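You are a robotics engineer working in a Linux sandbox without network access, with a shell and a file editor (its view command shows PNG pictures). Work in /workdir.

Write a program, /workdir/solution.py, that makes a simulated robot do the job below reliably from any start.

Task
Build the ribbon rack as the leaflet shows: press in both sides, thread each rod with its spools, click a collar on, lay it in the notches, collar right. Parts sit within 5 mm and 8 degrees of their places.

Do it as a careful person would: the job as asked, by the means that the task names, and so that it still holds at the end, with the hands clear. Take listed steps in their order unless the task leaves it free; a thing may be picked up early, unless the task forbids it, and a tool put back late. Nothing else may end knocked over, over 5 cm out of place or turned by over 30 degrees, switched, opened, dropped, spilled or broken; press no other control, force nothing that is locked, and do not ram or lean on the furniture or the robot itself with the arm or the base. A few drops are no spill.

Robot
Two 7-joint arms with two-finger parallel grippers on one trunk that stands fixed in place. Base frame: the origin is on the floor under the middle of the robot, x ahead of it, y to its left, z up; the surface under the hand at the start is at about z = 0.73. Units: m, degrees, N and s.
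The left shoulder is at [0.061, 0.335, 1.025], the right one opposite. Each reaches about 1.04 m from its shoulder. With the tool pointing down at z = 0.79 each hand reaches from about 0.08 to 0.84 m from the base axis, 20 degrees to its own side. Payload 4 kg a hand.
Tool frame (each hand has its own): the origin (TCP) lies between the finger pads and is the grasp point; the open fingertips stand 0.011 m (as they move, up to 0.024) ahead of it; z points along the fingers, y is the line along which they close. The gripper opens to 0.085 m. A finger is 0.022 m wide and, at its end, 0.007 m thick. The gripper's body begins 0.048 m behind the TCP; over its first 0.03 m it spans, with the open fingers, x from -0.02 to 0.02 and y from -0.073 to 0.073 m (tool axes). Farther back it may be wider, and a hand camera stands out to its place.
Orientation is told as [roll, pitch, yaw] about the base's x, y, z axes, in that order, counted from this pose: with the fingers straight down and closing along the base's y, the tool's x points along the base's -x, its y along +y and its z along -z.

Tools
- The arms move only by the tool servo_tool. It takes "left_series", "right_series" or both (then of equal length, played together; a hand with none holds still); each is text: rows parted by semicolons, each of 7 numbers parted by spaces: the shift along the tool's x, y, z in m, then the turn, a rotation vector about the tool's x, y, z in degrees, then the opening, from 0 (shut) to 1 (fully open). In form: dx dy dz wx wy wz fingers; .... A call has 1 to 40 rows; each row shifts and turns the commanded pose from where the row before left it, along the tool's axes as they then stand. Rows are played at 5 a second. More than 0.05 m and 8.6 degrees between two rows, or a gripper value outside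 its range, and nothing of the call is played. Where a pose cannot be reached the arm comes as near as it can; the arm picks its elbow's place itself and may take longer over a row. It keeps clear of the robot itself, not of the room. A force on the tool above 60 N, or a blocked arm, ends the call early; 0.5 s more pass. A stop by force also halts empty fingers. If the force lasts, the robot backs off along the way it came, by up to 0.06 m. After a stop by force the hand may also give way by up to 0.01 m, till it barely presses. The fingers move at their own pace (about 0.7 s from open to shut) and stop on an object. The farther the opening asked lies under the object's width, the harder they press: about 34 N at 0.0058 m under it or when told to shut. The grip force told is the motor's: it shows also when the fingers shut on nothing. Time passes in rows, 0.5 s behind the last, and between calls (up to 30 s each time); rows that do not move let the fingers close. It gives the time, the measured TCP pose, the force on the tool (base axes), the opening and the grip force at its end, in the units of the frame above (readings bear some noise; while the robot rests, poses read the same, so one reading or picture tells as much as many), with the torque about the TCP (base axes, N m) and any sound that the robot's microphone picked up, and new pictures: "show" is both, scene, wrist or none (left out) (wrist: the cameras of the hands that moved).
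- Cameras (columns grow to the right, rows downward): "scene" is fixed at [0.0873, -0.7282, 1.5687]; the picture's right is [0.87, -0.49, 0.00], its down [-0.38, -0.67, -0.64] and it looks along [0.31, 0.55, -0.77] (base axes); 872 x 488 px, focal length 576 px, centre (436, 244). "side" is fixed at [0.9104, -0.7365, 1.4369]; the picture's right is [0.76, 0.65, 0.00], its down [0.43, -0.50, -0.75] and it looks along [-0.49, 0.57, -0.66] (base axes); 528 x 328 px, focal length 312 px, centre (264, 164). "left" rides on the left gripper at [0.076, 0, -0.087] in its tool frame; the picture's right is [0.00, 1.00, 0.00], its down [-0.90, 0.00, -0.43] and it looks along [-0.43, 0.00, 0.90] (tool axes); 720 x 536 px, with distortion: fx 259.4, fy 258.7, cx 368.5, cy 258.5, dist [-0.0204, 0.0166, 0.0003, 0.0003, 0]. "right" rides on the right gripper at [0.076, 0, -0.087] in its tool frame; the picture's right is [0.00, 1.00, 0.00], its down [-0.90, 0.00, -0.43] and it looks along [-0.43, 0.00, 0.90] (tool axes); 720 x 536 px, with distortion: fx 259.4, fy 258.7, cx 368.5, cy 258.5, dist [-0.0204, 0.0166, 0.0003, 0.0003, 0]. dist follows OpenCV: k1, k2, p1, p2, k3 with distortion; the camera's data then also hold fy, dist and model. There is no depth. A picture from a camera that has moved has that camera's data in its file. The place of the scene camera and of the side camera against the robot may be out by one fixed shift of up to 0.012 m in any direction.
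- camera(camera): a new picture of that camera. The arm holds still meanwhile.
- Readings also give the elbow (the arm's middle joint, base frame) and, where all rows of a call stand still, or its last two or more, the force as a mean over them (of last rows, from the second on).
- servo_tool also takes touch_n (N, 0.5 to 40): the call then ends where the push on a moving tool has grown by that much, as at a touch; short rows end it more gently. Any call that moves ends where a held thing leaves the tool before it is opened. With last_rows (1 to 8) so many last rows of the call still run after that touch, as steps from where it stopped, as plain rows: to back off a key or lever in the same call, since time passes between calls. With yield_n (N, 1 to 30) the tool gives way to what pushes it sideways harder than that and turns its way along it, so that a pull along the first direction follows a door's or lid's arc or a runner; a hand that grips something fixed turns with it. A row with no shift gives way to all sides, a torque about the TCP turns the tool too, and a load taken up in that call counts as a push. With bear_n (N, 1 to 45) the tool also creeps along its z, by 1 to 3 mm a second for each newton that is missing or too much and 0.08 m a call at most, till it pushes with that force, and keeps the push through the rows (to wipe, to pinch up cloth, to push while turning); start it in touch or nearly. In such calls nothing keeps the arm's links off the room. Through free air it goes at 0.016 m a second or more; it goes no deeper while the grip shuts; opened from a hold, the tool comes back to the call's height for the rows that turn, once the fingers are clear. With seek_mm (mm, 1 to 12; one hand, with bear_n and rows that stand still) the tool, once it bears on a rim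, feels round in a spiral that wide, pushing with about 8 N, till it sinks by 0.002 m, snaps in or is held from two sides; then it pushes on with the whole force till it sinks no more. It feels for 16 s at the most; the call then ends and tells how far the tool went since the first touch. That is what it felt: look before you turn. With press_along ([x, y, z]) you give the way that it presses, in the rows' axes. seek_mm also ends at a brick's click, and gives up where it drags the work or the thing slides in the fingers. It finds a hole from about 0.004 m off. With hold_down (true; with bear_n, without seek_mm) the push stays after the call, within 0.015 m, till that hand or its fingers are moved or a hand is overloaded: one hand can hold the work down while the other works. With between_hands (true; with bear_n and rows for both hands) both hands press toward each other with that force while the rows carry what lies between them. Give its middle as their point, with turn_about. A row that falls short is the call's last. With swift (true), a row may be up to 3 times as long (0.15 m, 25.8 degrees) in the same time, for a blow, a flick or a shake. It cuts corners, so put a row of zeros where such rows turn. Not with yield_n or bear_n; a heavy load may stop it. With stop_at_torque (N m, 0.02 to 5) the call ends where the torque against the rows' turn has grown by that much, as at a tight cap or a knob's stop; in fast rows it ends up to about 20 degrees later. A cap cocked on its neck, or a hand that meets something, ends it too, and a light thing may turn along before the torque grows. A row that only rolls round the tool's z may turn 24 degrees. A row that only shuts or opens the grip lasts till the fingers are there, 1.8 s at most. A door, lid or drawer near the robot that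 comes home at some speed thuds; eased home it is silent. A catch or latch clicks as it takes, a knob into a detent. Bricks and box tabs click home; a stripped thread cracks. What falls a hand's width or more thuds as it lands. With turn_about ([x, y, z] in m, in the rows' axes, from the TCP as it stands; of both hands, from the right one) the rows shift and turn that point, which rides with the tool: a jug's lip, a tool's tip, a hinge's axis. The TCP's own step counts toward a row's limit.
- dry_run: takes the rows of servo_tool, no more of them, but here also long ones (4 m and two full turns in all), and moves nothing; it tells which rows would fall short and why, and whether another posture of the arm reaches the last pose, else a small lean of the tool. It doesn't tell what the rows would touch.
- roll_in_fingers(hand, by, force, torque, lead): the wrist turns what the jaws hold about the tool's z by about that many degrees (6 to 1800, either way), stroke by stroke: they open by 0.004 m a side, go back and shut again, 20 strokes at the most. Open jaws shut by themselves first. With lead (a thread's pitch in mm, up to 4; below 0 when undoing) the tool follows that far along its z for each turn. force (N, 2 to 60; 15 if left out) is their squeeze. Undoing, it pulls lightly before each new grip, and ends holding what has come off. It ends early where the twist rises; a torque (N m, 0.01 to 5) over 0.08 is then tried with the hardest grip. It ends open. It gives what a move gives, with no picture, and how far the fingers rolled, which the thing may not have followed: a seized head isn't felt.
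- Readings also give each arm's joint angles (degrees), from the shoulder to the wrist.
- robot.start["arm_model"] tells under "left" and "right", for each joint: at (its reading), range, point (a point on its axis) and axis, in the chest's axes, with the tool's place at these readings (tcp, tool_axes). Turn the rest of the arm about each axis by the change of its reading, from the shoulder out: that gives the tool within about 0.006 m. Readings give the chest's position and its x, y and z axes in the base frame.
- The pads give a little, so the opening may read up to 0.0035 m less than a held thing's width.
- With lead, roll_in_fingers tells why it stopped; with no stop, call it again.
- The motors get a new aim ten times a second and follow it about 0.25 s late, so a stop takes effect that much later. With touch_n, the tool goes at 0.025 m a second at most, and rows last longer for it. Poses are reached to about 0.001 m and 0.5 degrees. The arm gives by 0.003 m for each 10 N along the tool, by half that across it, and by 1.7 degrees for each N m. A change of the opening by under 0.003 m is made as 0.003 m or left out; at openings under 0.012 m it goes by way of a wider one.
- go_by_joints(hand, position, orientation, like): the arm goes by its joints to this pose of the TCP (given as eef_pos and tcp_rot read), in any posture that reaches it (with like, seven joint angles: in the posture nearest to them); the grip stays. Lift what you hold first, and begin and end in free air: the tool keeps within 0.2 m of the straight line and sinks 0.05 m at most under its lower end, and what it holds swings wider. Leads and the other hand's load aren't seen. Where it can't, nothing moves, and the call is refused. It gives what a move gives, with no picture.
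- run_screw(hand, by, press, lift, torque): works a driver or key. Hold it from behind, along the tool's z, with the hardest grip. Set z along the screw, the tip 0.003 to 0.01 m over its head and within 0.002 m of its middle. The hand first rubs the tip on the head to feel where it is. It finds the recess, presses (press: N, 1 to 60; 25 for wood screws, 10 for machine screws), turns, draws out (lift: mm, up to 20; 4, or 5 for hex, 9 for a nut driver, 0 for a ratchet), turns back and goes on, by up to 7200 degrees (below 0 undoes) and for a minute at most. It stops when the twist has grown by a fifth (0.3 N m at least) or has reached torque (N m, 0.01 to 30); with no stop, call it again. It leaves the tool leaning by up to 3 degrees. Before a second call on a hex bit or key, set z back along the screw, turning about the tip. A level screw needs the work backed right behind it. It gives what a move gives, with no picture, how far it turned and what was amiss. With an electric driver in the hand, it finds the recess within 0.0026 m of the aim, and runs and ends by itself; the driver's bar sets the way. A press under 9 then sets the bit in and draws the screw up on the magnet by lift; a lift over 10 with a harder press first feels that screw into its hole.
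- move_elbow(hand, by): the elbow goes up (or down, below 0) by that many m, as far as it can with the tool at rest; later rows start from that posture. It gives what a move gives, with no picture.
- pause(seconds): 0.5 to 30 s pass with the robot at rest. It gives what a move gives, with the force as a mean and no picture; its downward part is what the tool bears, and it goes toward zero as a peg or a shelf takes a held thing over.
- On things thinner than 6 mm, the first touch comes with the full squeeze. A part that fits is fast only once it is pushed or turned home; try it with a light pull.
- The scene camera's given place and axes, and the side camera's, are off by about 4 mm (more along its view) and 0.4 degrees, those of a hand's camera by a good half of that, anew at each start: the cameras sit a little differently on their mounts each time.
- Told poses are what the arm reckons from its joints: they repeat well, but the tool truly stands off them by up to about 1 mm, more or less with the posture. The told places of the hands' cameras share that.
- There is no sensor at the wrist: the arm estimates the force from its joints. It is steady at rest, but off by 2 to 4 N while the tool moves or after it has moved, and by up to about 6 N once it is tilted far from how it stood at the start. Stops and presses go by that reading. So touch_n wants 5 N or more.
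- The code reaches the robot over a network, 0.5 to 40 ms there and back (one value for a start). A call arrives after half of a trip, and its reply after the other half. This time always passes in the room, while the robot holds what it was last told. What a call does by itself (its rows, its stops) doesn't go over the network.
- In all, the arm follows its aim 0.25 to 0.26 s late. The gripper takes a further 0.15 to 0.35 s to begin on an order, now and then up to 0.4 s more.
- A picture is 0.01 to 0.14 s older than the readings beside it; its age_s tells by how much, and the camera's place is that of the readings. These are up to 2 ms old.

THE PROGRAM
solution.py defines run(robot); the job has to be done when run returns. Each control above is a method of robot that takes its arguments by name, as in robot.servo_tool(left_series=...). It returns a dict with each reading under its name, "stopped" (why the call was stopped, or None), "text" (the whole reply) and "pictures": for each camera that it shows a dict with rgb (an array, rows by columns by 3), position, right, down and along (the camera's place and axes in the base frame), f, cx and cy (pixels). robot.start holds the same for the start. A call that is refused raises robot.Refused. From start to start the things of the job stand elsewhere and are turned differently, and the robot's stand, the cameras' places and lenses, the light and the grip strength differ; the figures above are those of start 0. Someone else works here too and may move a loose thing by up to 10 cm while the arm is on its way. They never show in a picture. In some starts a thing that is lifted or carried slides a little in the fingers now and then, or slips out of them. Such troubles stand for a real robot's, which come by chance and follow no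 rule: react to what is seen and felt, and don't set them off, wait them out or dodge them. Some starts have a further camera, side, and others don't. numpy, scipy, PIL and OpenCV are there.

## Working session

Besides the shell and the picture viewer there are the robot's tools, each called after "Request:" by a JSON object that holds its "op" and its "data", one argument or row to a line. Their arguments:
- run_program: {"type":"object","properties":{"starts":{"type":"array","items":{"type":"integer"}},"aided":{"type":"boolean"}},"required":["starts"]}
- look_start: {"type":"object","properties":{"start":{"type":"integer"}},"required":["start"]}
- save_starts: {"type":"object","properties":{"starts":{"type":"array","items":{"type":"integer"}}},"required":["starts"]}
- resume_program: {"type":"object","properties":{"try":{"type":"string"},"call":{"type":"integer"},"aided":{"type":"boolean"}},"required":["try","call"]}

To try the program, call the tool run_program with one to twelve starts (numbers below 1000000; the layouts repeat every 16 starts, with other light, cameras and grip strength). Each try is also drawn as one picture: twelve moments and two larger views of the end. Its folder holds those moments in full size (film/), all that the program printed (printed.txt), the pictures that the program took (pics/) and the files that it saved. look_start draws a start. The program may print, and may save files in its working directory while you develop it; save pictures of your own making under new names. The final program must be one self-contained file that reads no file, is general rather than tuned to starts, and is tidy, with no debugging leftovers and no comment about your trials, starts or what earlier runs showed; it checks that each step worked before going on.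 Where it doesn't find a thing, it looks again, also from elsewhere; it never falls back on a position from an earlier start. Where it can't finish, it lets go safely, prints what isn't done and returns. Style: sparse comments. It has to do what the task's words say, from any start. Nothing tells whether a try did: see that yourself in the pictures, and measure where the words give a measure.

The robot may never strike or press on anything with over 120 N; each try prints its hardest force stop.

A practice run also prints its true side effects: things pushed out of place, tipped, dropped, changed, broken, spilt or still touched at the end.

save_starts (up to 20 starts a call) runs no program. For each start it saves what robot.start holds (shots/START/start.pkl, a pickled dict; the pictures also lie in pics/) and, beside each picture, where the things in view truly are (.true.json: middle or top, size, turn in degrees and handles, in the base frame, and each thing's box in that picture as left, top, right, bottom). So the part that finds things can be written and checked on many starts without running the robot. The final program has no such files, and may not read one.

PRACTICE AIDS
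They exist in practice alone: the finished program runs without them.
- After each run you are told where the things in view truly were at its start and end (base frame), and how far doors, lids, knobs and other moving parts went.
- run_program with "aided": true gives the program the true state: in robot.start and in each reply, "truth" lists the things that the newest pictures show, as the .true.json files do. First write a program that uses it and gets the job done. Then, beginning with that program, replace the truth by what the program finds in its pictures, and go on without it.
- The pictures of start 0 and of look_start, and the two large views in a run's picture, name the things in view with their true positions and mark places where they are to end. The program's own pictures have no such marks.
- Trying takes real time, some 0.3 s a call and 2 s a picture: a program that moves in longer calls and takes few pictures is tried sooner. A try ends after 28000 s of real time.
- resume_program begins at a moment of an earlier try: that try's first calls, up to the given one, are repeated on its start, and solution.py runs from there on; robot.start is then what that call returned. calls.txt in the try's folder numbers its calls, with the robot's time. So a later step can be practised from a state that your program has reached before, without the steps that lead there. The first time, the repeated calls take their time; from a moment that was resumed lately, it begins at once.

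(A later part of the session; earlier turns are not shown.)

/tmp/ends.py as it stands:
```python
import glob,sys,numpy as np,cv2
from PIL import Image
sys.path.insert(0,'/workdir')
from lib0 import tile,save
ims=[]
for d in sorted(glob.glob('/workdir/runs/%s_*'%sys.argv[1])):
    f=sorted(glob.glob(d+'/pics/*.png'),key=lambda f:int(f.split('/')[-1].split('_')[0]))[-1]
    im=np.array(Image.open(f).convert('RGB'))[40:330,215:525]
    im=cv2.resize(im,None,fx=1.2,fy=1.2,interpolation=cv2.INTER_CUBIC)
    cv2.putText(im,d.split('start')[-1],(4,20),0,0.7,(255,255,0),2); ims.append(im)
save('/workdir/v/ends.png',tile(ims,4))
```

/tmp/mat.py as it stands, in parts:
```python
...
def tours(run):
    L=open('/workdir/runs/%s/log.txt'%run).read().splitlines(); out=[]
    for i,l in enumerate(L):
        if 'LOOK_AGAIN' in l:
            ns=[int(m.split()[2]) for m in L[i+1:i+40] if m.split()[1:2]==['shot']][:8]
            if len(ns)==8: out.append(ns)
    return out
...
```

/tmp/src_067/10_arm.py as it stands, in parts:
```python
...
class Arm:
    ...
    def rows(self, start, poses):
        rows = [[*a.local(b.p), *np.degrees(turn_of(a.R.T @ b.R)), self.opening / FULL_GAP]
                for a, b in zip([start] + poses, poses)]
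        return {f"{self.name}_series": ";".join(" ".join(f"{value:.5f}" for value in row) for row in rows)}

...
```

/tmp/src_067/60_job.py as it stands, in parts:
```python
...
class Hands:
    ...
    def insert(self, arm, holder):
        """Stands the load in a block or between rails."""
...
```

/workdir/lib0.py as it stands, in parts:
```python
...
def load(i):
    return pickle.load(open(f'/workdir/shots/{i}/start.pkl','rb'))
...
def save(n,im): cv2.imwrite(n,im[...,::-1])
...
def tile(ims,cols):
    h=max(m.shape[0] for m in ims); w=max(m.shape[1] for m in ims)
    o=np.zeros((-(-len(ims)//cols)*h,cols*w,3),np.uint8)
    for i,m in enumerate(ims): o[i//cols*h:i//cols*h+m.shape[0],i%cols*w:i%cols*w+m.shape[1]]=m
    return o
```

View /workdir/v/ends.png

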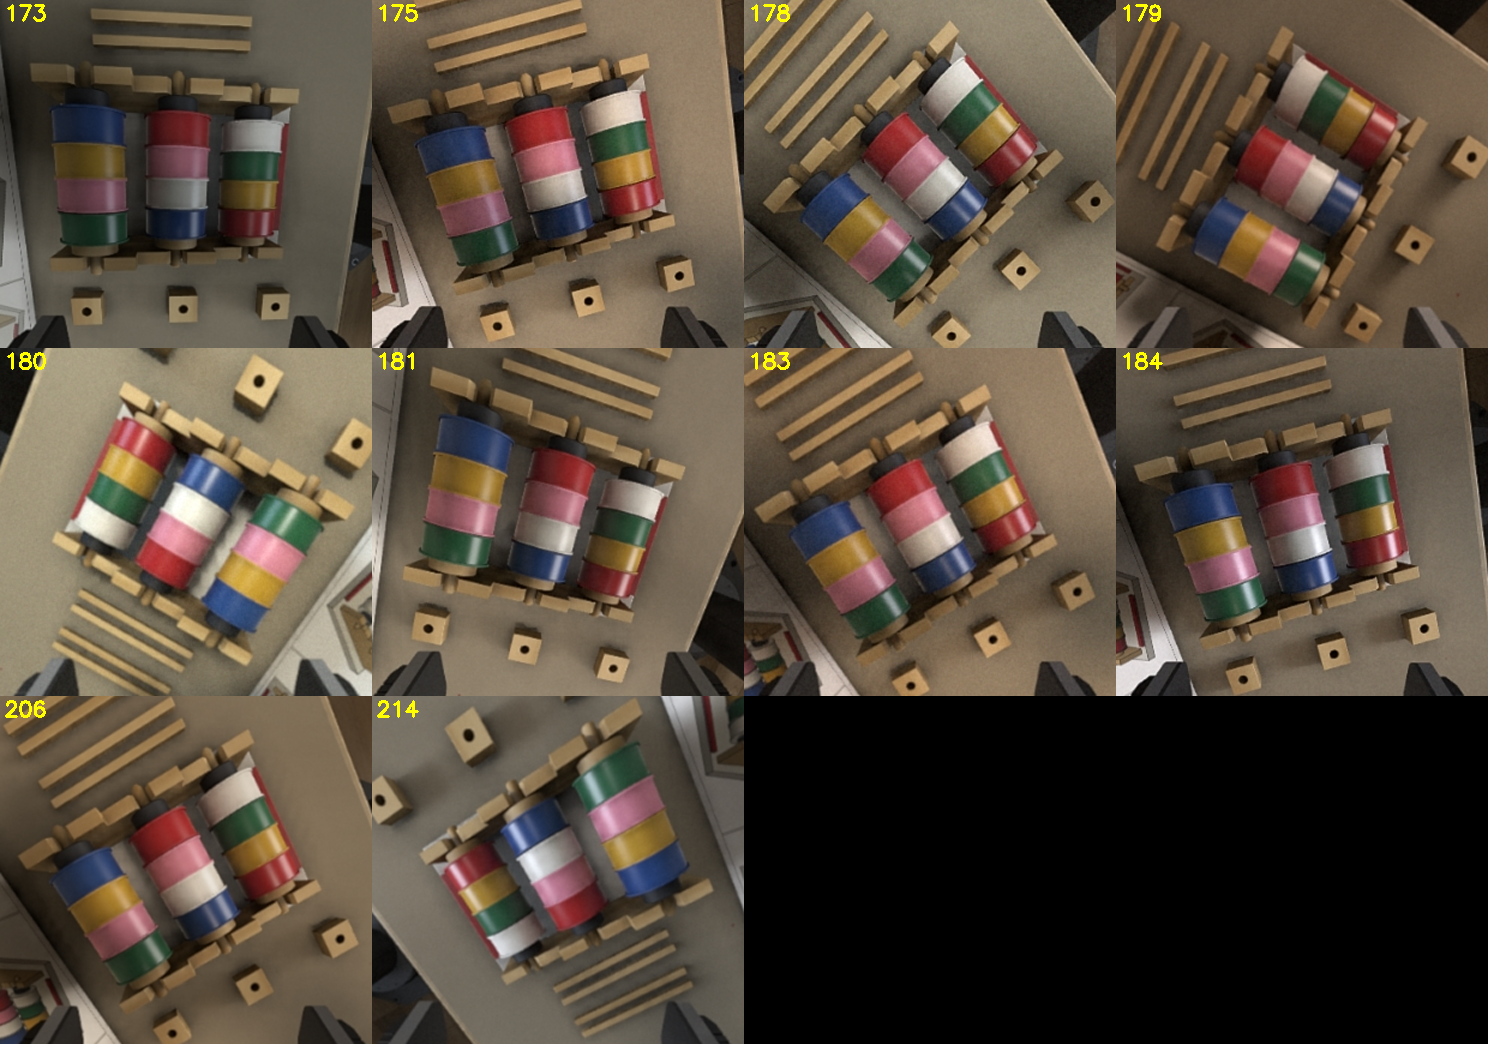

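Request:
{"op": "run_program", "data": {
  "starts": [185,186,187,188,192,193,191,194,222,230]
}}

```text
start 185: the program ran to its end; ended at 1027 s after 570 calls; force stops 0; side effects: none; picture: runs/068_start185/film.png
truly, at the start (base frame, m): spool rod middle [0.512, 0.288, 0.751], turned 156.0 degrees; red ribbon spool middle [0.617, -0.216, 0.75], turned -160.0 degrees; gold ribbon spool middle [0.614, 0.405, 0.75], turned -90.0 degrees; green ribbon spool middle [0.645, -0.358, 0.75], turned 129.0 degrees; white ribbon spool middle [0.727, 0.356, 0.75], turned 101.0 degrees; spool rod middle [0.619, 0.185, 0.815], turned -89.0 degrees; blue ribbon spool middle [0.491, 0.327, 0.75], turned 11.0 degrees; white ribbon spool middle [0.555, -0.383, 0.75], turned 32.0 degrees; pink ribbon spool middle [0.519, 0.405, 0.75], turned -90.0 degrees; red ribbon spool middle [0.708, 0.444, 0.75], turned 55.0 degrees; spool rod middle [0.634, 0.229, 0.751], turned 76.0 degrees; green ribbon spool middle [0.614, 0.32, 0.75], turned -90.0 degrees; pink ribbon spool middle [0.519, -0.2, 0.75], turned -90.0 degrees; gold ribbon spool middle [0.768, -0.344, 0.75], turned -50.0 degrees; blue ribbon spool middle [0.799, -0.209, 0.75], turned 46.0 degrees; stepped rack side middle [0.629, -0.075, 0.787], turned -90.0 degrees
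truly, at the end (base frame, m): spool rod middle [0.57, 0.05, 0.797], turned 180.0 degrees; red ribbon spool middle [0.57, 0.085, 0.796], turned -179.0 degrees; gold ribbon spool middle [0.57, 0.062, 0.796], turned 0.0 degrees; green ribbon spool middle [0.693, 0.085, 0.828], turned 180.0 degrees; white ribbon spool middle [0.632, 0.062, 0.812], turned 180.0 degrees; spool rod middle [0.632, 0.05, 0.813], turned 0.0 degrees; blue ribbon spool middle [0.632, 0.085, 0.812], turned 0.0 degrees; white ribbon spool middle [0.57, 0.019, 0.796], turned 180.0 degrees; pink ribbon spool middle [0.632, 0.04, 0.812], turned 0.0 degrees; red ribbon spool middle [0.631, 0.019, 0.812], turned 0.0 degrees; spool rod middle [0.693, 0.051, 0.829], turned 0.0 degrees; green ribbon spool middle [0.57, 0.041, 0.796], turned 0.0 degrees; pink ribbon spool middle [0.693, 0.063, 0.828], turned 0.0 degrees; gold ribbon spool middle [0.693, 0.041, 0.828], turned 0.0 degrees; blue ribbon spool middle [0.693, 0.019, 0.828], turned 180.0 degrees; stepped rack side middle [0.631, 0.113, 0.795], turned -90.0 degrees

start 186: the program ran to its end; ended at 1009 s after 534 calls; force stops 0; side effects: none; picture: runs/068_start186/film.png
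truly, at the start (base frame, m): spool rod middle [0.419, -0.015, 0.815], turned -90.0 degrees; red ribbon spool middle [0.491, -0.385, 0.75], turned 152.0 degrees; gold ribbon spool middle [0.514, 0.205, 0.75], turned -90.0 degrees; green ribbon spool middle [0.562, -0.568, 0.75], turned 75.0 degrees; white ribbon spool middle [0.663, 0.129, 0.75], turned 143.0 degrees; spool rod middle [0.519, -0.014, 0.815], turned -94.0 degrees; blue ribbon spool middle [0.431, 0.109, 0.75], turned -179.0 degrees; white ribbon spool middle [0.459, -0.507, 0.75], turned -78.0 degrees; pink ribbon spool middle [0.409, 0.276, 0.75], turned 160.0 degrees; red ribbon spool middle [0.625, 0.287, 0.75], turned -81.0 degrees; spool rod middle [0.513, -0.041, 0.751], turned 70.0 degrees; green ribbon spool middle [0.514, 0.12, 0.75], turned -90.0 degrees; pink ribbon spool middle [0.419, -0.4, 0.75], turned -90.0 degrees; gold ribbon spool middle [0.704, -0.427, 0.75], turned 86.0 degrees; blue ribbon spool middle [0.577, -0.396, 0.75], turned 145.0 degrees; stepped rack side middle [0.529, -0.275, 0.787], turned -90.0 degrees
truly, at the end (base frame, m): spool rod middle [0.59, -0.151, 0.829], turned -180.0 degrees; red ribbon spool middle [0.466, -0.118, 0.796], turned -180.0 degrees; gold ribbon spool middle [0.59, -0.161, 0.828], turned -180.0 degrees; green ribbon spool middle [0.59, -0.117, 0.828], turned 0.0 degrees; white ribbon spool middle [0.528, -0.138, 0.812], turned 0.0 degrees; spool rod middle [0.528, -0.151, 0.813], turned -180.0 degrees; blue ribbon spool middle [0.528, -0.116, 0.812], turned 0.0 degrees; white ribbon spool middle [0.467, -0.184, 0.796], turned 0.0 degrees; pink ribbon spool middle [0.59, -0.139, 0.828], turned -180.0 degrees; red ribbon spool middle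 [0.529, -0.183, 0.812], turned -180.0 degrees; spool rod middle [0.466, -0.153, 0.797], turned 0.0 degrees; green ribbon spool middle [0.466, -0.163, 0.796], turned 0.0 degrees; pink ribbon spool middle [0.528, -0.161, 0.812], turned -180.0 degrees; gold ribbon spool middle [0.466, -0.141, 0.796], turned -180.0 degrees; blue ribbon spool middle [0.59, -0.183, 0.828], turned -180.0 degrees; stepped rack side middle [0.528, -0.212, 0.795], turned -90.0 degrees

start 187: the program ran to its end; ended at 962 s after 516 calls; force stops 0; side effects: none; picture: runs/068_start187/film.png
truly, at the start (base frame, m): spool rod middle [0.469, 0.035, 0.815], turned -90.0 degrees; red ribbon spool middle [0.541, -0.338, 0.75], turned 157.0 degrees; gold ribbon spool middle [0.564, 0.255, 0.75], turned -90.0 degrees; green ribbon spool middle [0.553, -0.447, 0.75], turned -33.0 degrees; white ribbon spool middle [0.659, 0.17, 0.75], turned -90.0 degrees; spool rod middle [0.569, 0.035, 0.815], turned -90.0 degrees; blue ribbon spool middle [0.489, 0.188, 0.75], turned -99.0 degrees; white ribbon spool middle [0.435, -0.516, 0.75], turned 11.0 degrees; pink ribbon spool middle [0.469, 0.255, 0.75], turned -90.0 degrees; red ribbon spool middle [0.71, 0.344, 0.749], turned -159.0 degrees; spool rod middle [0.636, 0.04, 0.811], turned -93.0 degrees; green ribbon spool middle [0.564, 0.17, 0.75], turned -90.0 degrees; pink ribbon spool middle [0.435, -0.409, 0.75], turned 16.0 degrees; gold ribbon spool middle [0.688, -0.448, 0.75], turned 122.0 degrees; blue ribbon spool middle [0.633, -0.355, 0.75], turned -135.0 degrees; stepped rack side middle [0.579, -0.225, 0.787], turned -90.0 degrees
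truly, at the end (base frame, m): spool rod middle [0.641, -0.1, 0.829], turned -180.0 degrees; red ribbon spool middle [0.517, -0.065, 0.796], turned -180.0 degrees; gold ribbon spool middle [0.518, -0.088, 0.796], turned 0.0 degrees; green ribbon spool middle [0.518, -0.109, 0.796], turned 0.0 degrees; white ribbon spool middle [0.58, -0.088, 0.812], turned 0.0 degrees; spool rod middle [0.58, -0.1, 0.813], turned 0.0 degrees; blue ribbon spool middle [0.58, -0.065, 0.812], turned 0.0 degrees; white ribbon spool middle [0.517, -0.131, 0.796], turned 180.0 degrees; pink ribbon spool middle [0.642, -0.087, 0.828], turned -180.0 degrees; red ribbon spool middle [0.58, -0.131, 0.812], turned -180.0 degrees; spool rod middle [0.517, -0.1, 0.797], turned 0.0 degrees; green ribbon spool middle [0.641, -0.065, 0.828], turned -180.0 degrees; pink ribbon spool middle [0.58, -0.11, 0.812], turned -180.0 degrees; gold ribbon spool middle [0.641, -0.109, 0.828], turned -180.0 degrees; blue ribbon spool middle [0.642, -0.131, 0.828], turned -180.0 degrees; stepped rack side middle [0.58, -0.038, 0.795], turned -90.0 degrees

start 188: the program ran to its end; ended at 869 s after 479 calls; force stops 0; side effects: none; picture: runs/068_start188/film.png
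truly, at the start (base frame, m): spool rod middle [0.519, -0.015, 0.815], turned -90.0 degrees; red ribbon spool middle [0.571, -0.406, 0.75], turned -55.0 degrees; gold ribbon spool middle [0.614, 0.205, 0.75], turned -90.0 degrees; green ribbon spool middle [0.596, -0.533, 0.75], turned -47.0 degrees; white ribbon spool middle [0.761, 0.13, 0.75], turned 64.0 degrees; spool rod middle [0.715, -0.044, 0.751], turned -126.0 degrees; blue ribbon spool middle [0.525, 0.166, 0.75], turned 47.0 degrees; white ribbon spool middle [0.51, -0.554, 0.75], turned -178.0 degrees; pink ribbon spool middle [0.499, 0.261, 0.75], turned 59.0 degrees; red ribbon spool middle [0.72, 0.228, 0.75], turned 95.0 degrees; spool rod middle [0.719, -0.015, 0.815], turned -90.0 degrees; green ribbon spool middle [0.614, 0.12, 0.75], turned -90.0 degrees; pink ribbon spool middle [0.452, -0.389, 0.75], turned 92.0 degrees; gold ribbon spool middle [0.712, -0.572, 0.75], turned 5.0 degrees; blue ribbon spool middle [0.709, -0.4, 0.75], turned -90.0 degrees; stepped rack side middle [0.629, -0.275, 0.787], turned -90.0 degrees
truly, at the end (base frame, m): spool rod middle [0.691, -0.151, 0.829], turned 180.0 degrees; red ribbon spool middle [0.567, -0.116, 0.796], turned 0.0 degrees; gold ribbon spool middle [0.692, -0.161, 0.828], turned 180.0 degrees; green ribbon spool middle [0.691, -0.116, 0.828], turned -1.0 degrees; white ribbon spool middle [0.63, -0.138, 0.812], turned 0.0 degrees; spool rod middle [0.63, -0.15, 0.813], turned 180.0 degrees; blue ribbon spool middle [0.691, -0.182, 0.828], turned 0.0 degrees; white ribbon spool middle [0.567, -0.183, 0.796], turned -180.0 degrees; pink ribbon spool middle [0.691, -0.139, 0.828], turned 0.0 degrees; red ribbon spool middle [0.63,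 -0.182, 0.812], turned 0.0 degrees; spool rod middle [0.567, -0.152, 0.797], turned 0.0 degrees; green ribbon spool middle [0.567, -0.16, 0.796], turned 0.0 degrees; pink ribbon spool middle [0.63, -0.16, 0.812], turned 0.0 degrees; gold ribbon spool middle [0.567, -0.138, 0.796], turned -180.0 degrees; blue ribbon spool middle [0.63, -0.115, 0.812], turned -179.0 degrees; stepped rack side middle [0.63, -0.211, 0.795], turned -90.0 degrees

start 192: the program ran to its end; ended at 1027 s after 566 calls; force stops 0; side effects: none; picture: runs/068_start192/film.png
truly, at the start (base frame, m): spool rod middle [0.455, -0.018, 0.811], turned 141.0 degrees; red ribbon spool middle [0.481, -0.388, 0.75], turned -80.0 degrees; gold ribbon spool middle [0.514, 0.205, 0.75], turned -90.0 degrees; green ribbon spool middle [0.499, -0.501, 0.75], turned -68.0 degrees; white ribbon spool middle [0.67, 0.106, 0.75], turned -86.0 degrees; spool rod middle [0.515, -0.015, 0.816], turned -90.0 degrees; blue ribbon spool middle [0.419, 0.12, 0.75], turned -90.0 degrees; white ribbon spool middle [0.407, -0.539, 0.75], turned 93.0 degrees; pink ribbon spool middle [0.399, 0.287, 0.75], turned 99.0 degrees; red ribbon spool middle [0.691, 0.238, 0.75], turned 144.0 degrees; spool rod middle [0.559, -0.013, 0.802], turned 135.0 degrees; green ribbon spool middle [0.514, 0.12, 0.75], turned -90.0 degrees; pink ribbon spool middle [0.348, -0.382, 0.75], turned 157.0 degrees; gold ribbon spool middle [0.616, -0.51, 0.75], turned -109.0 degrees; blue ribbon spool middle [0.641, -0.407, 0.75], turned 169.0 degrees; stepped rack side middle [0.529, -0.275, 0.787], turned -90.0 degrees
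truly, at the end (base frame, m): spool rod middle [0.592, -0.15, 0.829], turned 0.0 degrees; red ribbon spool middle [0.469, -0.115, 0.796], turned 0.0 degrees; gold ribbon spool middle [0.592, -0.16, 0.828], turned 180.0 degrees; green ribbon spool middle [0.469, -0.158, 0.796], turned 0.0 degrees; white ribbon spool middle [0.531, -0.138, 0.812], turned 0.0 degrees; spool rod middle [0.531, -0.15, 0.813], turned 0.0 degrees; blue ribbon spool middle [0.591, -0.181, 0.828], turned -180.0 degrees; white ribbon spool middle [0.469, -0.181, 0.796], turned 180.0 degrees; pink ribbon spool middle [0.592, -0.137, 0.828], turned 0.0 degrees; red ribbon spool middle [0.531, -0.182, 0.812], turned 180.0 degrees; spool rod middle [0.469, -0.15, 0.797], turned 180.0 degrees; green ribbon spool middle [0.591, -0.115, 0.828], turned 180.0 degrees; pink ribbon spool middle [0.531, -0.16, 0.812], turned 180.0 degrees; gold ribbon spool middle [0.469, -0.136, 0.796], turned 0.0 degrees; blue ribbon spool middle [0.531, -0.115, 0.812], turned -179.0 degrees; stepped rack side middle [0.53, -0.211, 0.795], turned -90.0 degrees

start 193: the program ran to its end; ended at 920 s after 481 calls; force stops 0; side effects: none; picture: runs/068_start193/film.png
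truly, at the start (base frame, m): spool rod middle [0.401, 0.08, 0.811], turned -26.0 degrees; red ribbon spool middle [0.439, -0.31, 0.75], turned 85.0 degrees; gold ribbon spool middle [0.464, 0.305, 0.75], turned -90.0 degrees; green ribbon spool middle [0.442, -0.483, 0.75], turned -22.0 degrees; white ribbon spool middle [0.536, 0.231, 0.75], turned 11.0 degrees; spool rod middle [0.469, 0.085, 0.815], turned -90.0 degrees; blue ribbon spool middle [0.369, 0.22, 0.75], turned -90.0 degrees; white ribbon spool middle [0.299, -0.452, 0.75], turned 173.0 degrees; pink ribbon spool middle [0.391, 0.296, 0.75], turned -177.0 degrees; red ribbon spool middle [0.658, 0.272, 0.75], turned -37.0 degrees; spool rod middle [0.637, 0.095, 0.796], turned -93.0 degrees; green ribbon spool middle [0.464, 0.22, 0.75], turned -90.0 degrees; pink ribbon spool middle [0.344, -0.336, 0.75], turned -168.0 degrees; gold ribbon spool middle [0.572, -0.453, 0.75], turned 44.0 degrees; blue ribbon spool middle [0.6, -0.341, 0.75], turned -125.0 degrees; stepped rack side middle [0.479, -0.175, 0.787], turned -90.0 degrees
truly, at the end (base frame, m): spool rod middle [0.542, -0.051, 0.829], turned 180.0 degrees; red ribbon spool middle [0.418, -0.015, 0.796], turned 180.0 degrees; gold ribbon spool middle [0.542, -0.06, 0.828], turned 180.0 degrees; green ribbon spool middle [0.419, -0.059, 0.796], turned 180.0 degrees; white ribbon spool middle [0.479, -0.038, 0.812], turned 0.0 degrees; spool rod middle [0.479, -0.051, 0.813], turned 0.0 degrees; blue ribbon spool middle [0.541, -0.082, 0.828], turned 180.0 degrees; white ribbon spool middle [0.419, -0.081, 0.796], turned 0.0 degrees; pink ribbon spool middle [0.542, -0.039, 0.828], turned 0.0 degrees; red ribbon spool middle [0.479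, -0.082, 0.812], turned 0.0 degrees; spool rod middle [0.418, -0.051, 0.797], turned 180.0 degrees; green ribbon spool middle [0.542, -0.017, 0.828], turned 180.0 degrees; pink ribbon spool middle [0.479, -0.06, 0.812], turned 180.0 degrees; gold ribbon spool middle [0.418, -0.037, 0.796], turned 180.0 degrees; blue ribbon spool middle [0.48, -0.016, 0.812], turned 0.0 degrees; stepped rack side middle [0.48, 0.012, 0.795], turned -90.0 degrees

start 191: the program ran to its end; ended at 976 s after 542 calls; force stops 0; side effects: none; picture: runs/068_start191/film.png
truly, at the start (base frame, m): spool rod middle [0.562, 0.132, 0.751], turned -84.0 degrees; red ribbon spool middle [0.563, -0.292, 0.75], turned -6.0 degrees; gold ribbon spool middle [0.564, 0.305, 0.75], turned -90.0 degrees; green ribbon spool middle [0.593, -0.467, 0.75], turned 104.0 degrees; white ribbon spool middle [0.736, 0.225, 0.75], turned -89.0 degrees; spool rod middle [0.666, 0.038, 0.759], turned 75.0 degrees; blue ribbon spool middle [0.469, 0.22, 0.75], turned -90.0 degrees; white ribbon spool middle [0.505, -0.458, 0.75], turned 84.0 degrees; pink ribbon spool middle [0.436, 0.293, 0.75], turned 34.0 degrees; red ribbon spool middle [0.707, 0.319, 0.75], turned 1.0 degrees; spool rod middle [0.669, 0.085, 0.815], turned -90.0 degrees; green ribbon spool middle [0.55, 0.231, 0.75], turned 8.0 degrees; pink ribbon spool middle [0.457, -0.356, 0.75], turned -30.0 degrees; gold ribbon spool middle [0.706, -0.464, 0.75], turned 153.0 degrees; blue ribbon spool middle [0.726, -0.314, 0.75], turned 178.0 degrees; stepped rack side middle [0.579, -0.175, 0.787], turned -90.0 degrees
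truly, at the end (base frame, m): spool rod middle [0.579, -0.05, 0.813], turned 180.0 degrees; red ribbon spool middle [0.518, -0.015, 0.796], turned 0.0 degrees; gold ribbon spool middle [0.518, -0.038, 0.796], turned 0.0 degrees; green ribbon spool middle [0.641, -0.015, 0.828], turned 180.0 degrees; white ribbon spool middle [0.58, -0.038, 0.812], turned 0.0 degrees; spool rod middle [0.641, -0.05, 0.829], turned 0.0 degrees; blue ribbon spool middle [0.579, -0.015, 0.812], turned 0.0 degrees; white ribbon spool middle [0.518, -0.081, 0.796], turned 180.0 degrees; pink ribbon spool middle [0.641, -0.038, 0.828], turned 0.0 degrees; red ribbon spool middle [0.58, -0.082, 0.812], turned 0.0 degrees; spool rod middle [0.518, -0.05, 0.797], turned 0.0 degrees; green ribbon spool middle [0.518, -0.059, 0.796], turned 0.0 degrees; pink ribbon spool middle [0.579, -0.06, 0.812], turned 0.0 degrees; gold ribbon spool middle [0.64, -0.06, 0.828], turned 180.0 degrees; blue ribbon spool middle [0.64, -0.082, 0.828], turned 180.0 degrees; stepped rack side middle [0.579, 0.012, 0.795], turned -90.0 degrees

start 194: the program ran to its end; ended at 1131 s after 593 calls; force stops 0; side effects: none; picture: runs/068_start194/film.png
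truly, at the start (base frame, m): spool rod middle [0.421, 0.278, 0.764], turned 44.0 degrees; red ribbon spool middle [0.514, -0.2, 0.75], turned -90.0 degrees; gold ribbon spool middle [0.514, 0.405, 0.75], turned -90.0 degrees; green ribbon spool middle [0.506, -0.357, 0.75], turned 81.0 degrees; white ribbon spool middle [0.613, 0.365, 0.75], turned 167.0 degrees; spool rod middle [0.611, 0.219, 0.751], turned -62.0 degrees; blue ribbon spool middle [0.426, 0.314, 0.75], turned -128.0 degrees; white ribbon spool middle [0.371, -0.327, 0.75], turned 49.0 degrees; pink ribbon spool middle [0.418, 0.481, 0.75], turned 124.0 degrees; red ribbon spool middle [0.689, 0.415, 0.75], turned -26.0 degrees; spool rod middle [0.619, 0.185, 0.815], turned -91.0 degrees; green ribbon spool middle [0.514, 0.32, 0.75], turned -90.0 degrees; pink ribbon spool middle [0.366, -0.191, 0.75], turned 117.0 degrees; gold ribbon spool middle [0.62, -0.331, 0.75], turned -55.0 degrees; blue ribbon spool middle [0.586, -0.23, 0.75], turned -111.0 degrees; stepped rack side middle [0.529, -0.075, 0.787], turned -90.0 degrees
truly, at the end (base frame, m): spool rod middle [0.592, 0.049, 0.829], turned -1.0 degrees; red ribbon spool middle [0.53, 0.018, 0.812], turned -1.0 degrees; gold ribbon spool middle [0.468, 0.062, 0.796], turned 0.0 degrees; green ribbon spool middle [0.593, 0.084, 0.828], turned -1.0 degrees; white ribbon spool middle [0.531, 0.062, 0.812], turned 179.0 degrees; spool rod middle [0.531, 0.05, 0.813], turned -1.0 degrees; blue ribbon spool middle [0.531, 0.085, 0.812], turned 0.0 degrees; white ribbon spool middle [0.468, 0.018, 0.796], turned 180.0 degrees; pink ribbon spool middle [0.531, 0.04, 0.812], turned 179.0 degrees; red ribbon spool middle [0.468, 0.085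, 0.796], turned 0.0 degrees; spool rod middle [0.468, 0.05, 0.797], turned 0.0 degrees; green ribbon spool middle [0.468, 0.04, 0.796], turned 0.0 degrees; pink ribbon spool middle [0.592, 0.062, 0.828], turned -1.0 degrees; gold ribbon spool middle [0.592, 0.041, 0.828], turned 179.0 degrees; blue ribbon spool middle [0.592, 0.017, 0.828], turned 179.0 degrees; stepped rack side middle [0.531, 0.112, 0.795], turned -91.0 degrees

start 222: the program ran to its end; ended at 941 s after 481 calls; force stops 0; side effects: none; picture: runs/068_start222/film.png
truly, at the start (base frame, m): spool rod middle [0.446, -0.081, 0.765], turned -138.0 degrees; red ribbon spool middle [0.464, -0.4, 0.75], turned -90.0 degrees; gold ribbon spool middle [0.461, 0.229, 0.75], turned 10.0 degrees; green ribbon spool middle [0.445, -0.561, 0.75], turned 136.0 degrees; white ribbon spool middle [0.668, 0.126, 0.75], turned -178.0 degrees; spool rod middle [0.469, -0.014, 0.815], turned -91.0 degrees; blue ribbon spool middle [0.369, 0.12, 0.75], turned -90.0 degrees; white ribbon spool middle [0.298, -0.474, 0.75], turned -117.0 degrees; pink ribbon spool middle [0.369, 0.205, 0.75], turned -90.0 degrees; red ribbon spool middle [0.565, 0.28, 0.75], turned -123.0 degrees; spool rod middle [0.475, -0.041, 0.766], turned -40.0 degrees; green ribbon spool middle [0.464, 0.12, 0.75], turned -90.0 degrees; pink ribbon spool middle [0.355, -0.386, 0.75], turned -69.0 degrees; gold ribbon spool middle [0.558, -0.57, 0.75], turned -178.0 degrees; blue ribbon spool middle [0.581, -0.393, 0.75], turned -75.0 degrees; stepped rack side middle [0.479, -0.275, 0.787], turned -90.0 degrees
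truly, at the end (base frame, m): spool rod middle [0.418, -0.151, 0.797], turned 180.0 degrees; red ribbon spool middle [0.418, -0.115, 0.796], turned 180.0 degrees; gold ribbon spool middle [0.418, -0.137, 0.796], turned 0.0 degrees; green ribbon spool middle [0.418, -0.159, 0.796], turned 180.0 degrees; white ribbon spool middle [0.479, -0.137, 0.812], turned 180.0 degrees; spool rod middle [0.479, -0.15, 0.813], turned 0.0 degrees; blue ribbon spool middle [0.479, -0.115, 0.812], turned 0.0 degrees; white ribbon spool middle [0.418, -0.182, 0.796], turned -179.0 degrees; pink ribbon spool middle [0.541, -0.137, 0.828], turned -180.0 degrees; red ribbon spool middle [0.478, -0.181, 0.812], turned 180.0 degrees; spool rod middle [0.541, -0.149, 0.829], turned 0.0 degrees; green ribbon spool middle [0.541, -0.114, 0.828], turned -179.0 degrees; pink ribbon spool middle [0.479, -0.159, 0.812], turned 0.0 degrees; gold ribbon spool middle [0.541, -0.159, 0.828], turned -180.0 degrees; blue ribbon spool middle [0.541, -0.181, 0.828], turned -180.0 degrees; stepped rack side middle [0.479, -0.088, 0.795], turned -90.0 degrees

start 230: the program ran to its end; ended at 983 s after 551 calls; force stops 0; side effects: none; picture: runs/068_start230/film.png
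truly, at the start (base frame, m): spool rod middle [0.652, 0.13, 0.751], turned -92.0 degrees; red ribbon spool middle [0.664, -0.3, 0.75], turned -90.0 degrees; gold ribbon spool middle [0.664, 0.305, 0.75], turned -90.0 degrees; green ribbon spool middle [0.718, -0.48, 0.75], turned -159.0 degrees; white ribbon spool middle [0.759, 0.22, 0.75], turned -90.0 degrees; spool rod middle [0.669, 0.085, 0.815], turned -90.0 degrees; blue ribbon spool middle [0.579, 0.231, 0.75], turned -66.0 degrees; white ribbon spool middle [0.542, -0.441, 0.75], turned -162.0 degrees; pink ribbon spool middle [0.569, 0.305, 0.75], turned -90.0 degrees; red ribbon spool middle [0.863, 0.249, 0.75], turned -106.0 degrees; spool rod middle [0.777, -0.003, 0.763], turned 0.0 degrees; green ribbon spool middle [0.664, 0.22, 0.75], turned -90.0 degrees; pink ribbon spool middle [0.569, -0.3, 0.75], turned -90.0 degrees; gold ribbon spool middle [0.826, -0.434, 0.75], turned -65.0 degrees; blue ribbon spool middle [0.735, -0.392, 0.75], turned -86.0 degrees; stepped rack side middle [0.679, -0.175, 0.787], turned -90.0 degrees
truly, at the end (base frame, m): spool rod middle [0.742, -0.049, 0.829], turned 180.0 degrees; red ribbon spool middle [0.618, -0.016, 0.796], turned 0.0 degrees; gold ribbon spool middle [0.618, -0.038, 0.796], turned 0.0 degrees; green ribbon spool middle [0.742, -0.015, 0.828], turned 180.0 degrees; white ribbon spool middle [0.679, -0.038, 0.812], turned 180.0 degrees; spool rod middle [0.68, -0.05, 0.813], turned 180.0 degrees; blue ribbon spool middle [0.742, -0.081, 0.828], turned 180.0 degrees; white ribbon spool middle [0.618, -0.082, 0.796], turned -180.0 degrees; pink ribbon spool middle [0.742, -0.037, 0.828], turned 180.0 degrees; red ribbon spool middle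 [0.68, -0.081, 0.812], turned 180.0 degrees; spool rod middle [0.618, -0.051, 0.797], turned 0.0 degrees; green ribbon spool middle [0.618, -0.059, 0.796], turned 0.0 degrees; pink ribbon spool middle [0.68, -0.06, 0.812], turned 180.0 degrees; gold ribbon spool middle [0.742, -0.059, 0.828], turned -180.0 degrees; blue ribbon spool middle [0.679, -0.015, 0.812], turned 180.0 degrees; stepped rack side middle [0.68, 0.012, 0.795], turned -90.0 degrees
```

```bash
cd /workdir; for d in runs/067_* runs/068_*; do echo $d printed=$(wc -c < $d/printed.txt) pics=$(ls $d/pics/*.png | wc -l) $(cmp -s $d/solution.py solution.py && echo same); done; python3 /tmp/ends.py 068; ls shots | tr '\n' ' '; cut -d' ' -f4- runs/068_start194/calls.txt | sort | uniq -c | sort -rn | head
```

```text
runs/067_start173 printed=0 pics=81 same
runs/067_start175 printed=0 pics=95 same
runs/067_start178 printed=0 pics=88 same
runs/067_start179 printed=0 pics=105 same
runs/067_start180 printed=0 pics=78 same
runs/067_start181 printed=0 pics=121 same
runs/067_start183 printed=0 pics=85 same
runs/067_start184 printed=0 pics=87 same
runs/067_start206 printed=0 pics=85 same
runs/067_start214 printed=0 pics=107 same
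runs/068_start185 printed=0 pics=107 same
runs/068_start186 printed=0 pics=98 same
runs/068_start187 printed=0 pics=95 same
runs/068_start188 printed=0 pics=86 same
runs/068_start191 printed=0 pics=95 same
runs/068_start192 printed=0 pics=99 same
runs/068_start193 printed=0 pics=87 same
runs/068_start194 printed=0 pics=105 same
runs/068_start222 printed=0 pics=87 same
runs/068_start230 printed=0 pics=92 same
0 1 10 11 12 13 134 14 145 15 154 158 16 17 18 19 2 20 21 22 23 24 25 26 27 28 29 3 30 31 4 5 6 7 8 9     394 servo_tool
    101 camera
     98 dry_run
```

View /workdir/v/ends.png

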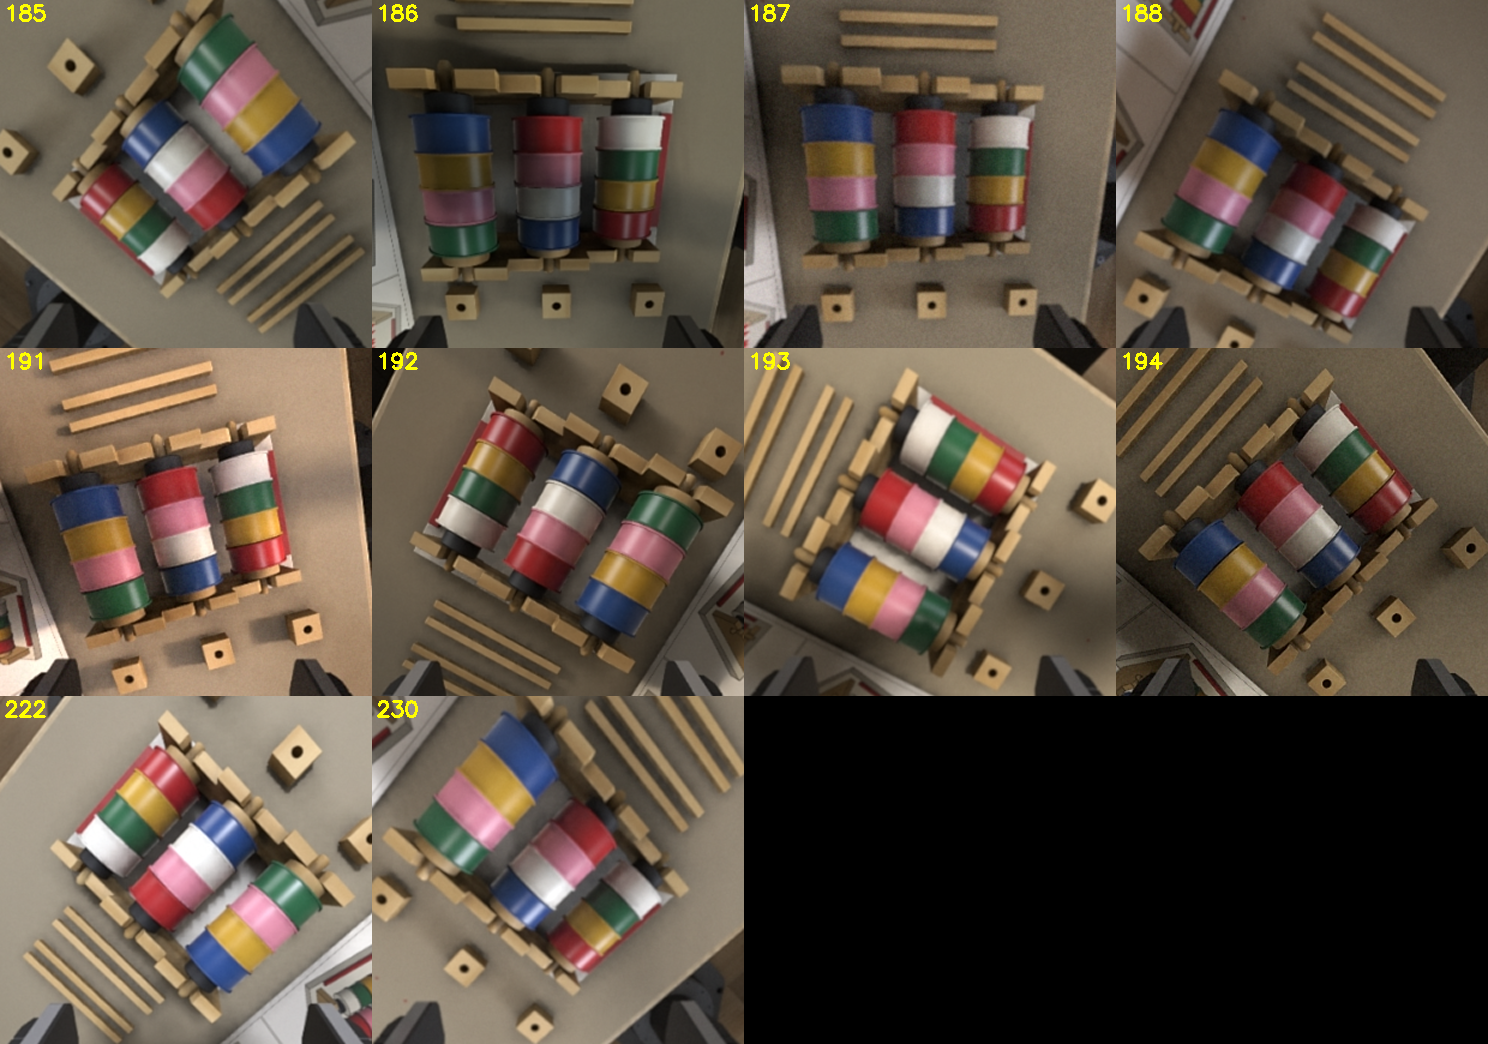

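```bash
cd /workdir; cat > /tmp/tours.py <<'EOF'
import glob,json,os,sys,pickle,numpy as np,cv2
from PIL import Image
sys.path.insert(0,'/workdir')
from lib0 import tile,save
out=[]
for d in sorted(glob.glob('/workdir/runs/06[78]_*')):
    F=[f for f in sorted(glob.glob(d+'/pics/*.json'),key=lambda f:int(os.path.basename(f).split('_')[0])) if not os.path.basename(f).startswith('000')]
    C=[l.split() for l in open(d+'/calls.txt')]; cam=[i for i,c in enumerate(C) if c[3]=='camera']
    P=[json.load(open(f)) for f in F]; z=np.array([p['position'][2] for p in P]); h=[f[:-5].split('_')[-1][0] for f in F]
    i=10; rows=[]
    while i<len(F)-7:
        if ''.join(h[i:i+8]) in('llllrrrr','rrrrllll') and (z[i:i+8]>1.02).all() and all(cam[k+1]-cam[k]<9 for k in range(i,i+7)):
            seq=' '.join(c[3][0]+'%.1f'%(float(c[1])-float(p[1])) for p,c in zip(C[cam[i-2]:cam[i]],C[cam[i-2]+1:cam[i]+1]))
            rows.append('  pic %d t=%s  %s'%(i,C[cam[i]][1],seq)); out.append((d,i,F)); i+=8
        else: i+=1
    print(d[-3:],len(rows),len(F)); print(*rows,sep='\n') if rows else None
pickle.dump(out,open('/tmp/tours.pkl','wb'))
EOF
python3 /tmp/tours.py
```

```text
173 0 77
175 1 91
  pic 47 t=526.6  d0.6 s4.9 d0.0 s4.0 c0.0 s1.9 s2.6 s2.0 s1.6 s2.0 d0.0 s4.0 c0.0
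178 0 84
179 2 101
  pic 18 t=241.8  s3.6 s1.5 s1.5 s1.6 s1.7 s1.6 s1.5 s2.1 s1.8 s1.9 s1.7 c0.1 s1.5 d0.0 s8.6 s0.9 c0.0
  pic 65 t=729.5  d1.0 s2.1 c0.0 s2.0 s2.6 s1.7 s1.6 s1.7 s1.2 d0.1 s3.5 c0.0
180 0 74
181 4 117
  pic 35 t=358.1  d1.3 s5.7 c0.0 s2.0 s2.5 s2.0 s2.2 d0.0 s1.5 s1.6 d0.0 s3.3 c0.0
  pic 54 t=554.5  d0.5 s4.4 d0.0 s4.3 c0.0 s2.0 s2.5 s2.2 s1.9 s2.0 d0.0 s5.1 c0.0
  pic 69 t=684.0  d0.6 s5.5 c0.0 s2.0 s2.3 s2.0 s1.5 s2.0 d0.1 s4.2 c0.0
  pic 82 t=777.6  d1.1 s2.5 c0.0 s2.0 s2.3 s1.7 s1.7 s1.7 d0.2 s6.7 c0.0
183 0 81
184 0 83
206 0 81
214 2 103
  pic 46 t=485.5  d0.3 s4.9 c0.0 d0.2 s2.5 c0.0
  pic 92 t=1002.7  s4.9 s2.1 s1.7 s1.5 s1.7 c0.1 d30.0 s4.1 c0.0
185 2 103
  pic 43 t=470.3  d0.4 s6.3 c0.0 s2.0 s2.6 s1.7 s1.8 s2.0 d0.0 s2.5 c0.1
  pic 58 t=587.2  d0.4 s6.1 c0.0 s2.0 s2.3 s2.0 s2.1 d0.1 s1.1 s1.8 d0.0 s3.3 c0.0
186 1 94
  pic 79 t=895.7  s4.3 s2.2 s1.7 s1.3 s1.8 c0.0 d0.2 s3.8 c0.0
187 1 91
  pic 32 t=334.8  d1.7 s5.1 c0.0 s2.0 s2.4 s1.7 s1.5 s1.8 s1.8 d0.1 s3.3 c0.0
188 0 82
191 1 91
  pic 64 t=727.0  d0.4 s2.5 c0.0 s2.0 s2.3 s1.8 s2.1 d0.0 s1.1 s1.8 d0.0 s4.1 c0.1
192 1 95
  pic 80 t=907.4  s4.3 s2.1 s1.7 s1.7 s1.8 c0.0 d0.1 s8.6 s0.7 c0.0
193 0 83
194 2 101
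  pic 27 t=317.6  d0.8 s3.3 c0.1 s2.0 s2.6 s2.2 s2.2 d0.0 s1.4 s1.7 d0.0 s4.2 c0.0
  pic 54 t=602.9  d0.4 s4.5 d0.1 s6.2 c0.0 s1.4 d0.0 s4.6 c0.0
222 0 83
230 0 88
```

```bash
cd /workdir; cat > /tmp/t.py <<'EOF'
import pickle,sys,numpy as np,cv2
from PIL import Image
sys.path.insert(0,'/workdir')
from lib0 import tile,save
ims=[]
for d,i,F in pickle.load(open('/tmp/tours.pkl','rb')):
    if (d[-3:],i) in (('179',18),('214',46),('214',92),('186',79),('192',80),('194',54)):
        for k in (i-2,i-1):
            im=np.array(Image.open(F[k][:-4]+'png').convert('RGB')); im=cv2.resize(im,None,fx=.68,fy=.68,interpolation=cv2.INTER_AREA)
            cv2.putText(im,'%s:%d'%(d[-3:],k),(4,20),0,0.7,(255,255,0),2); ims.append(im)
save('/workdir/v/x.png',tile(ims,4))
EOF
python3 /tmp/t.py
```

```text
(no output)
```

View /workdir/v/x.png

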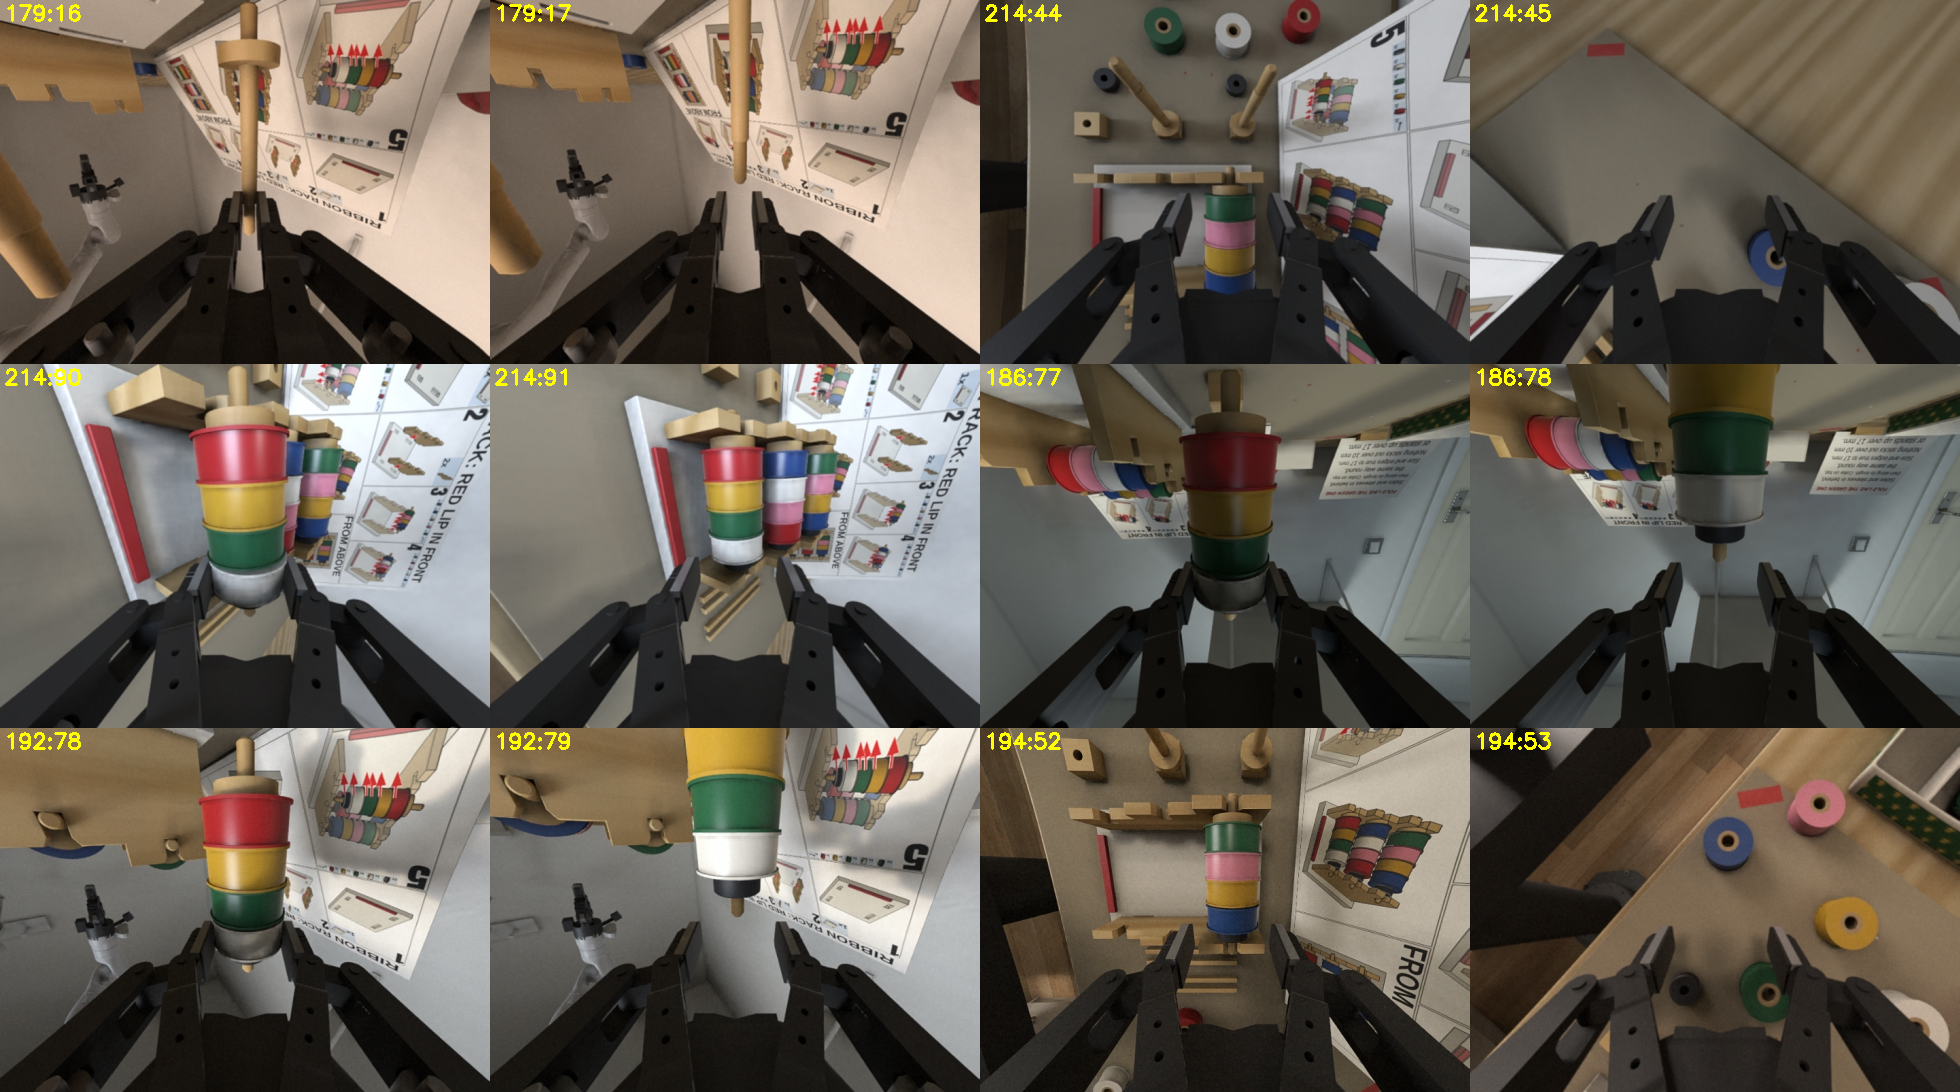

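Request:
{"op": "save_starts", "data": {
  "starts": [186,192]
}}

```text
shots/186: start.pkl, pics/000_scene.true.json, pics/000_right.true.json, pics/000_left.true.json, pics/000_side.true.json
shots/192: start.pkl, pics/000_scene.true.json, pics/000_right.true.json, pics/000_left.true.json, pics/000_side.true.json
```

```bash
cd /workdir; for r in 186 192; do LAST=82 timeout 270 python3 dev/replay.py 068_start$r; echo == $r; grep -n -E "TROUBLE|DIVERGED|BUG" runs/replay/log.txt | head; awk '/LAY rod/{n++} n>=3' runs/replay/log.txt | grep -v '^ *[0-9.]*      ' | cut -c1-190 | head -24; done
```

```text
== 186
116: 360.1 TROUBLE thread the blue spool cannot be made out in the fingers
121: 364.3 TROUBLE thread the blue spool cannot be made out in the fingers
135: 446.7 DIVERGED at /workdir/runs/068_start186/pics/278_right.json
== 192
66: 211.9 TROUBLE press_side the side cannot be made out in the fingers
77: 280.3 DIVERGED at /workdir/runs/068_start192/pics/200_right.json
```

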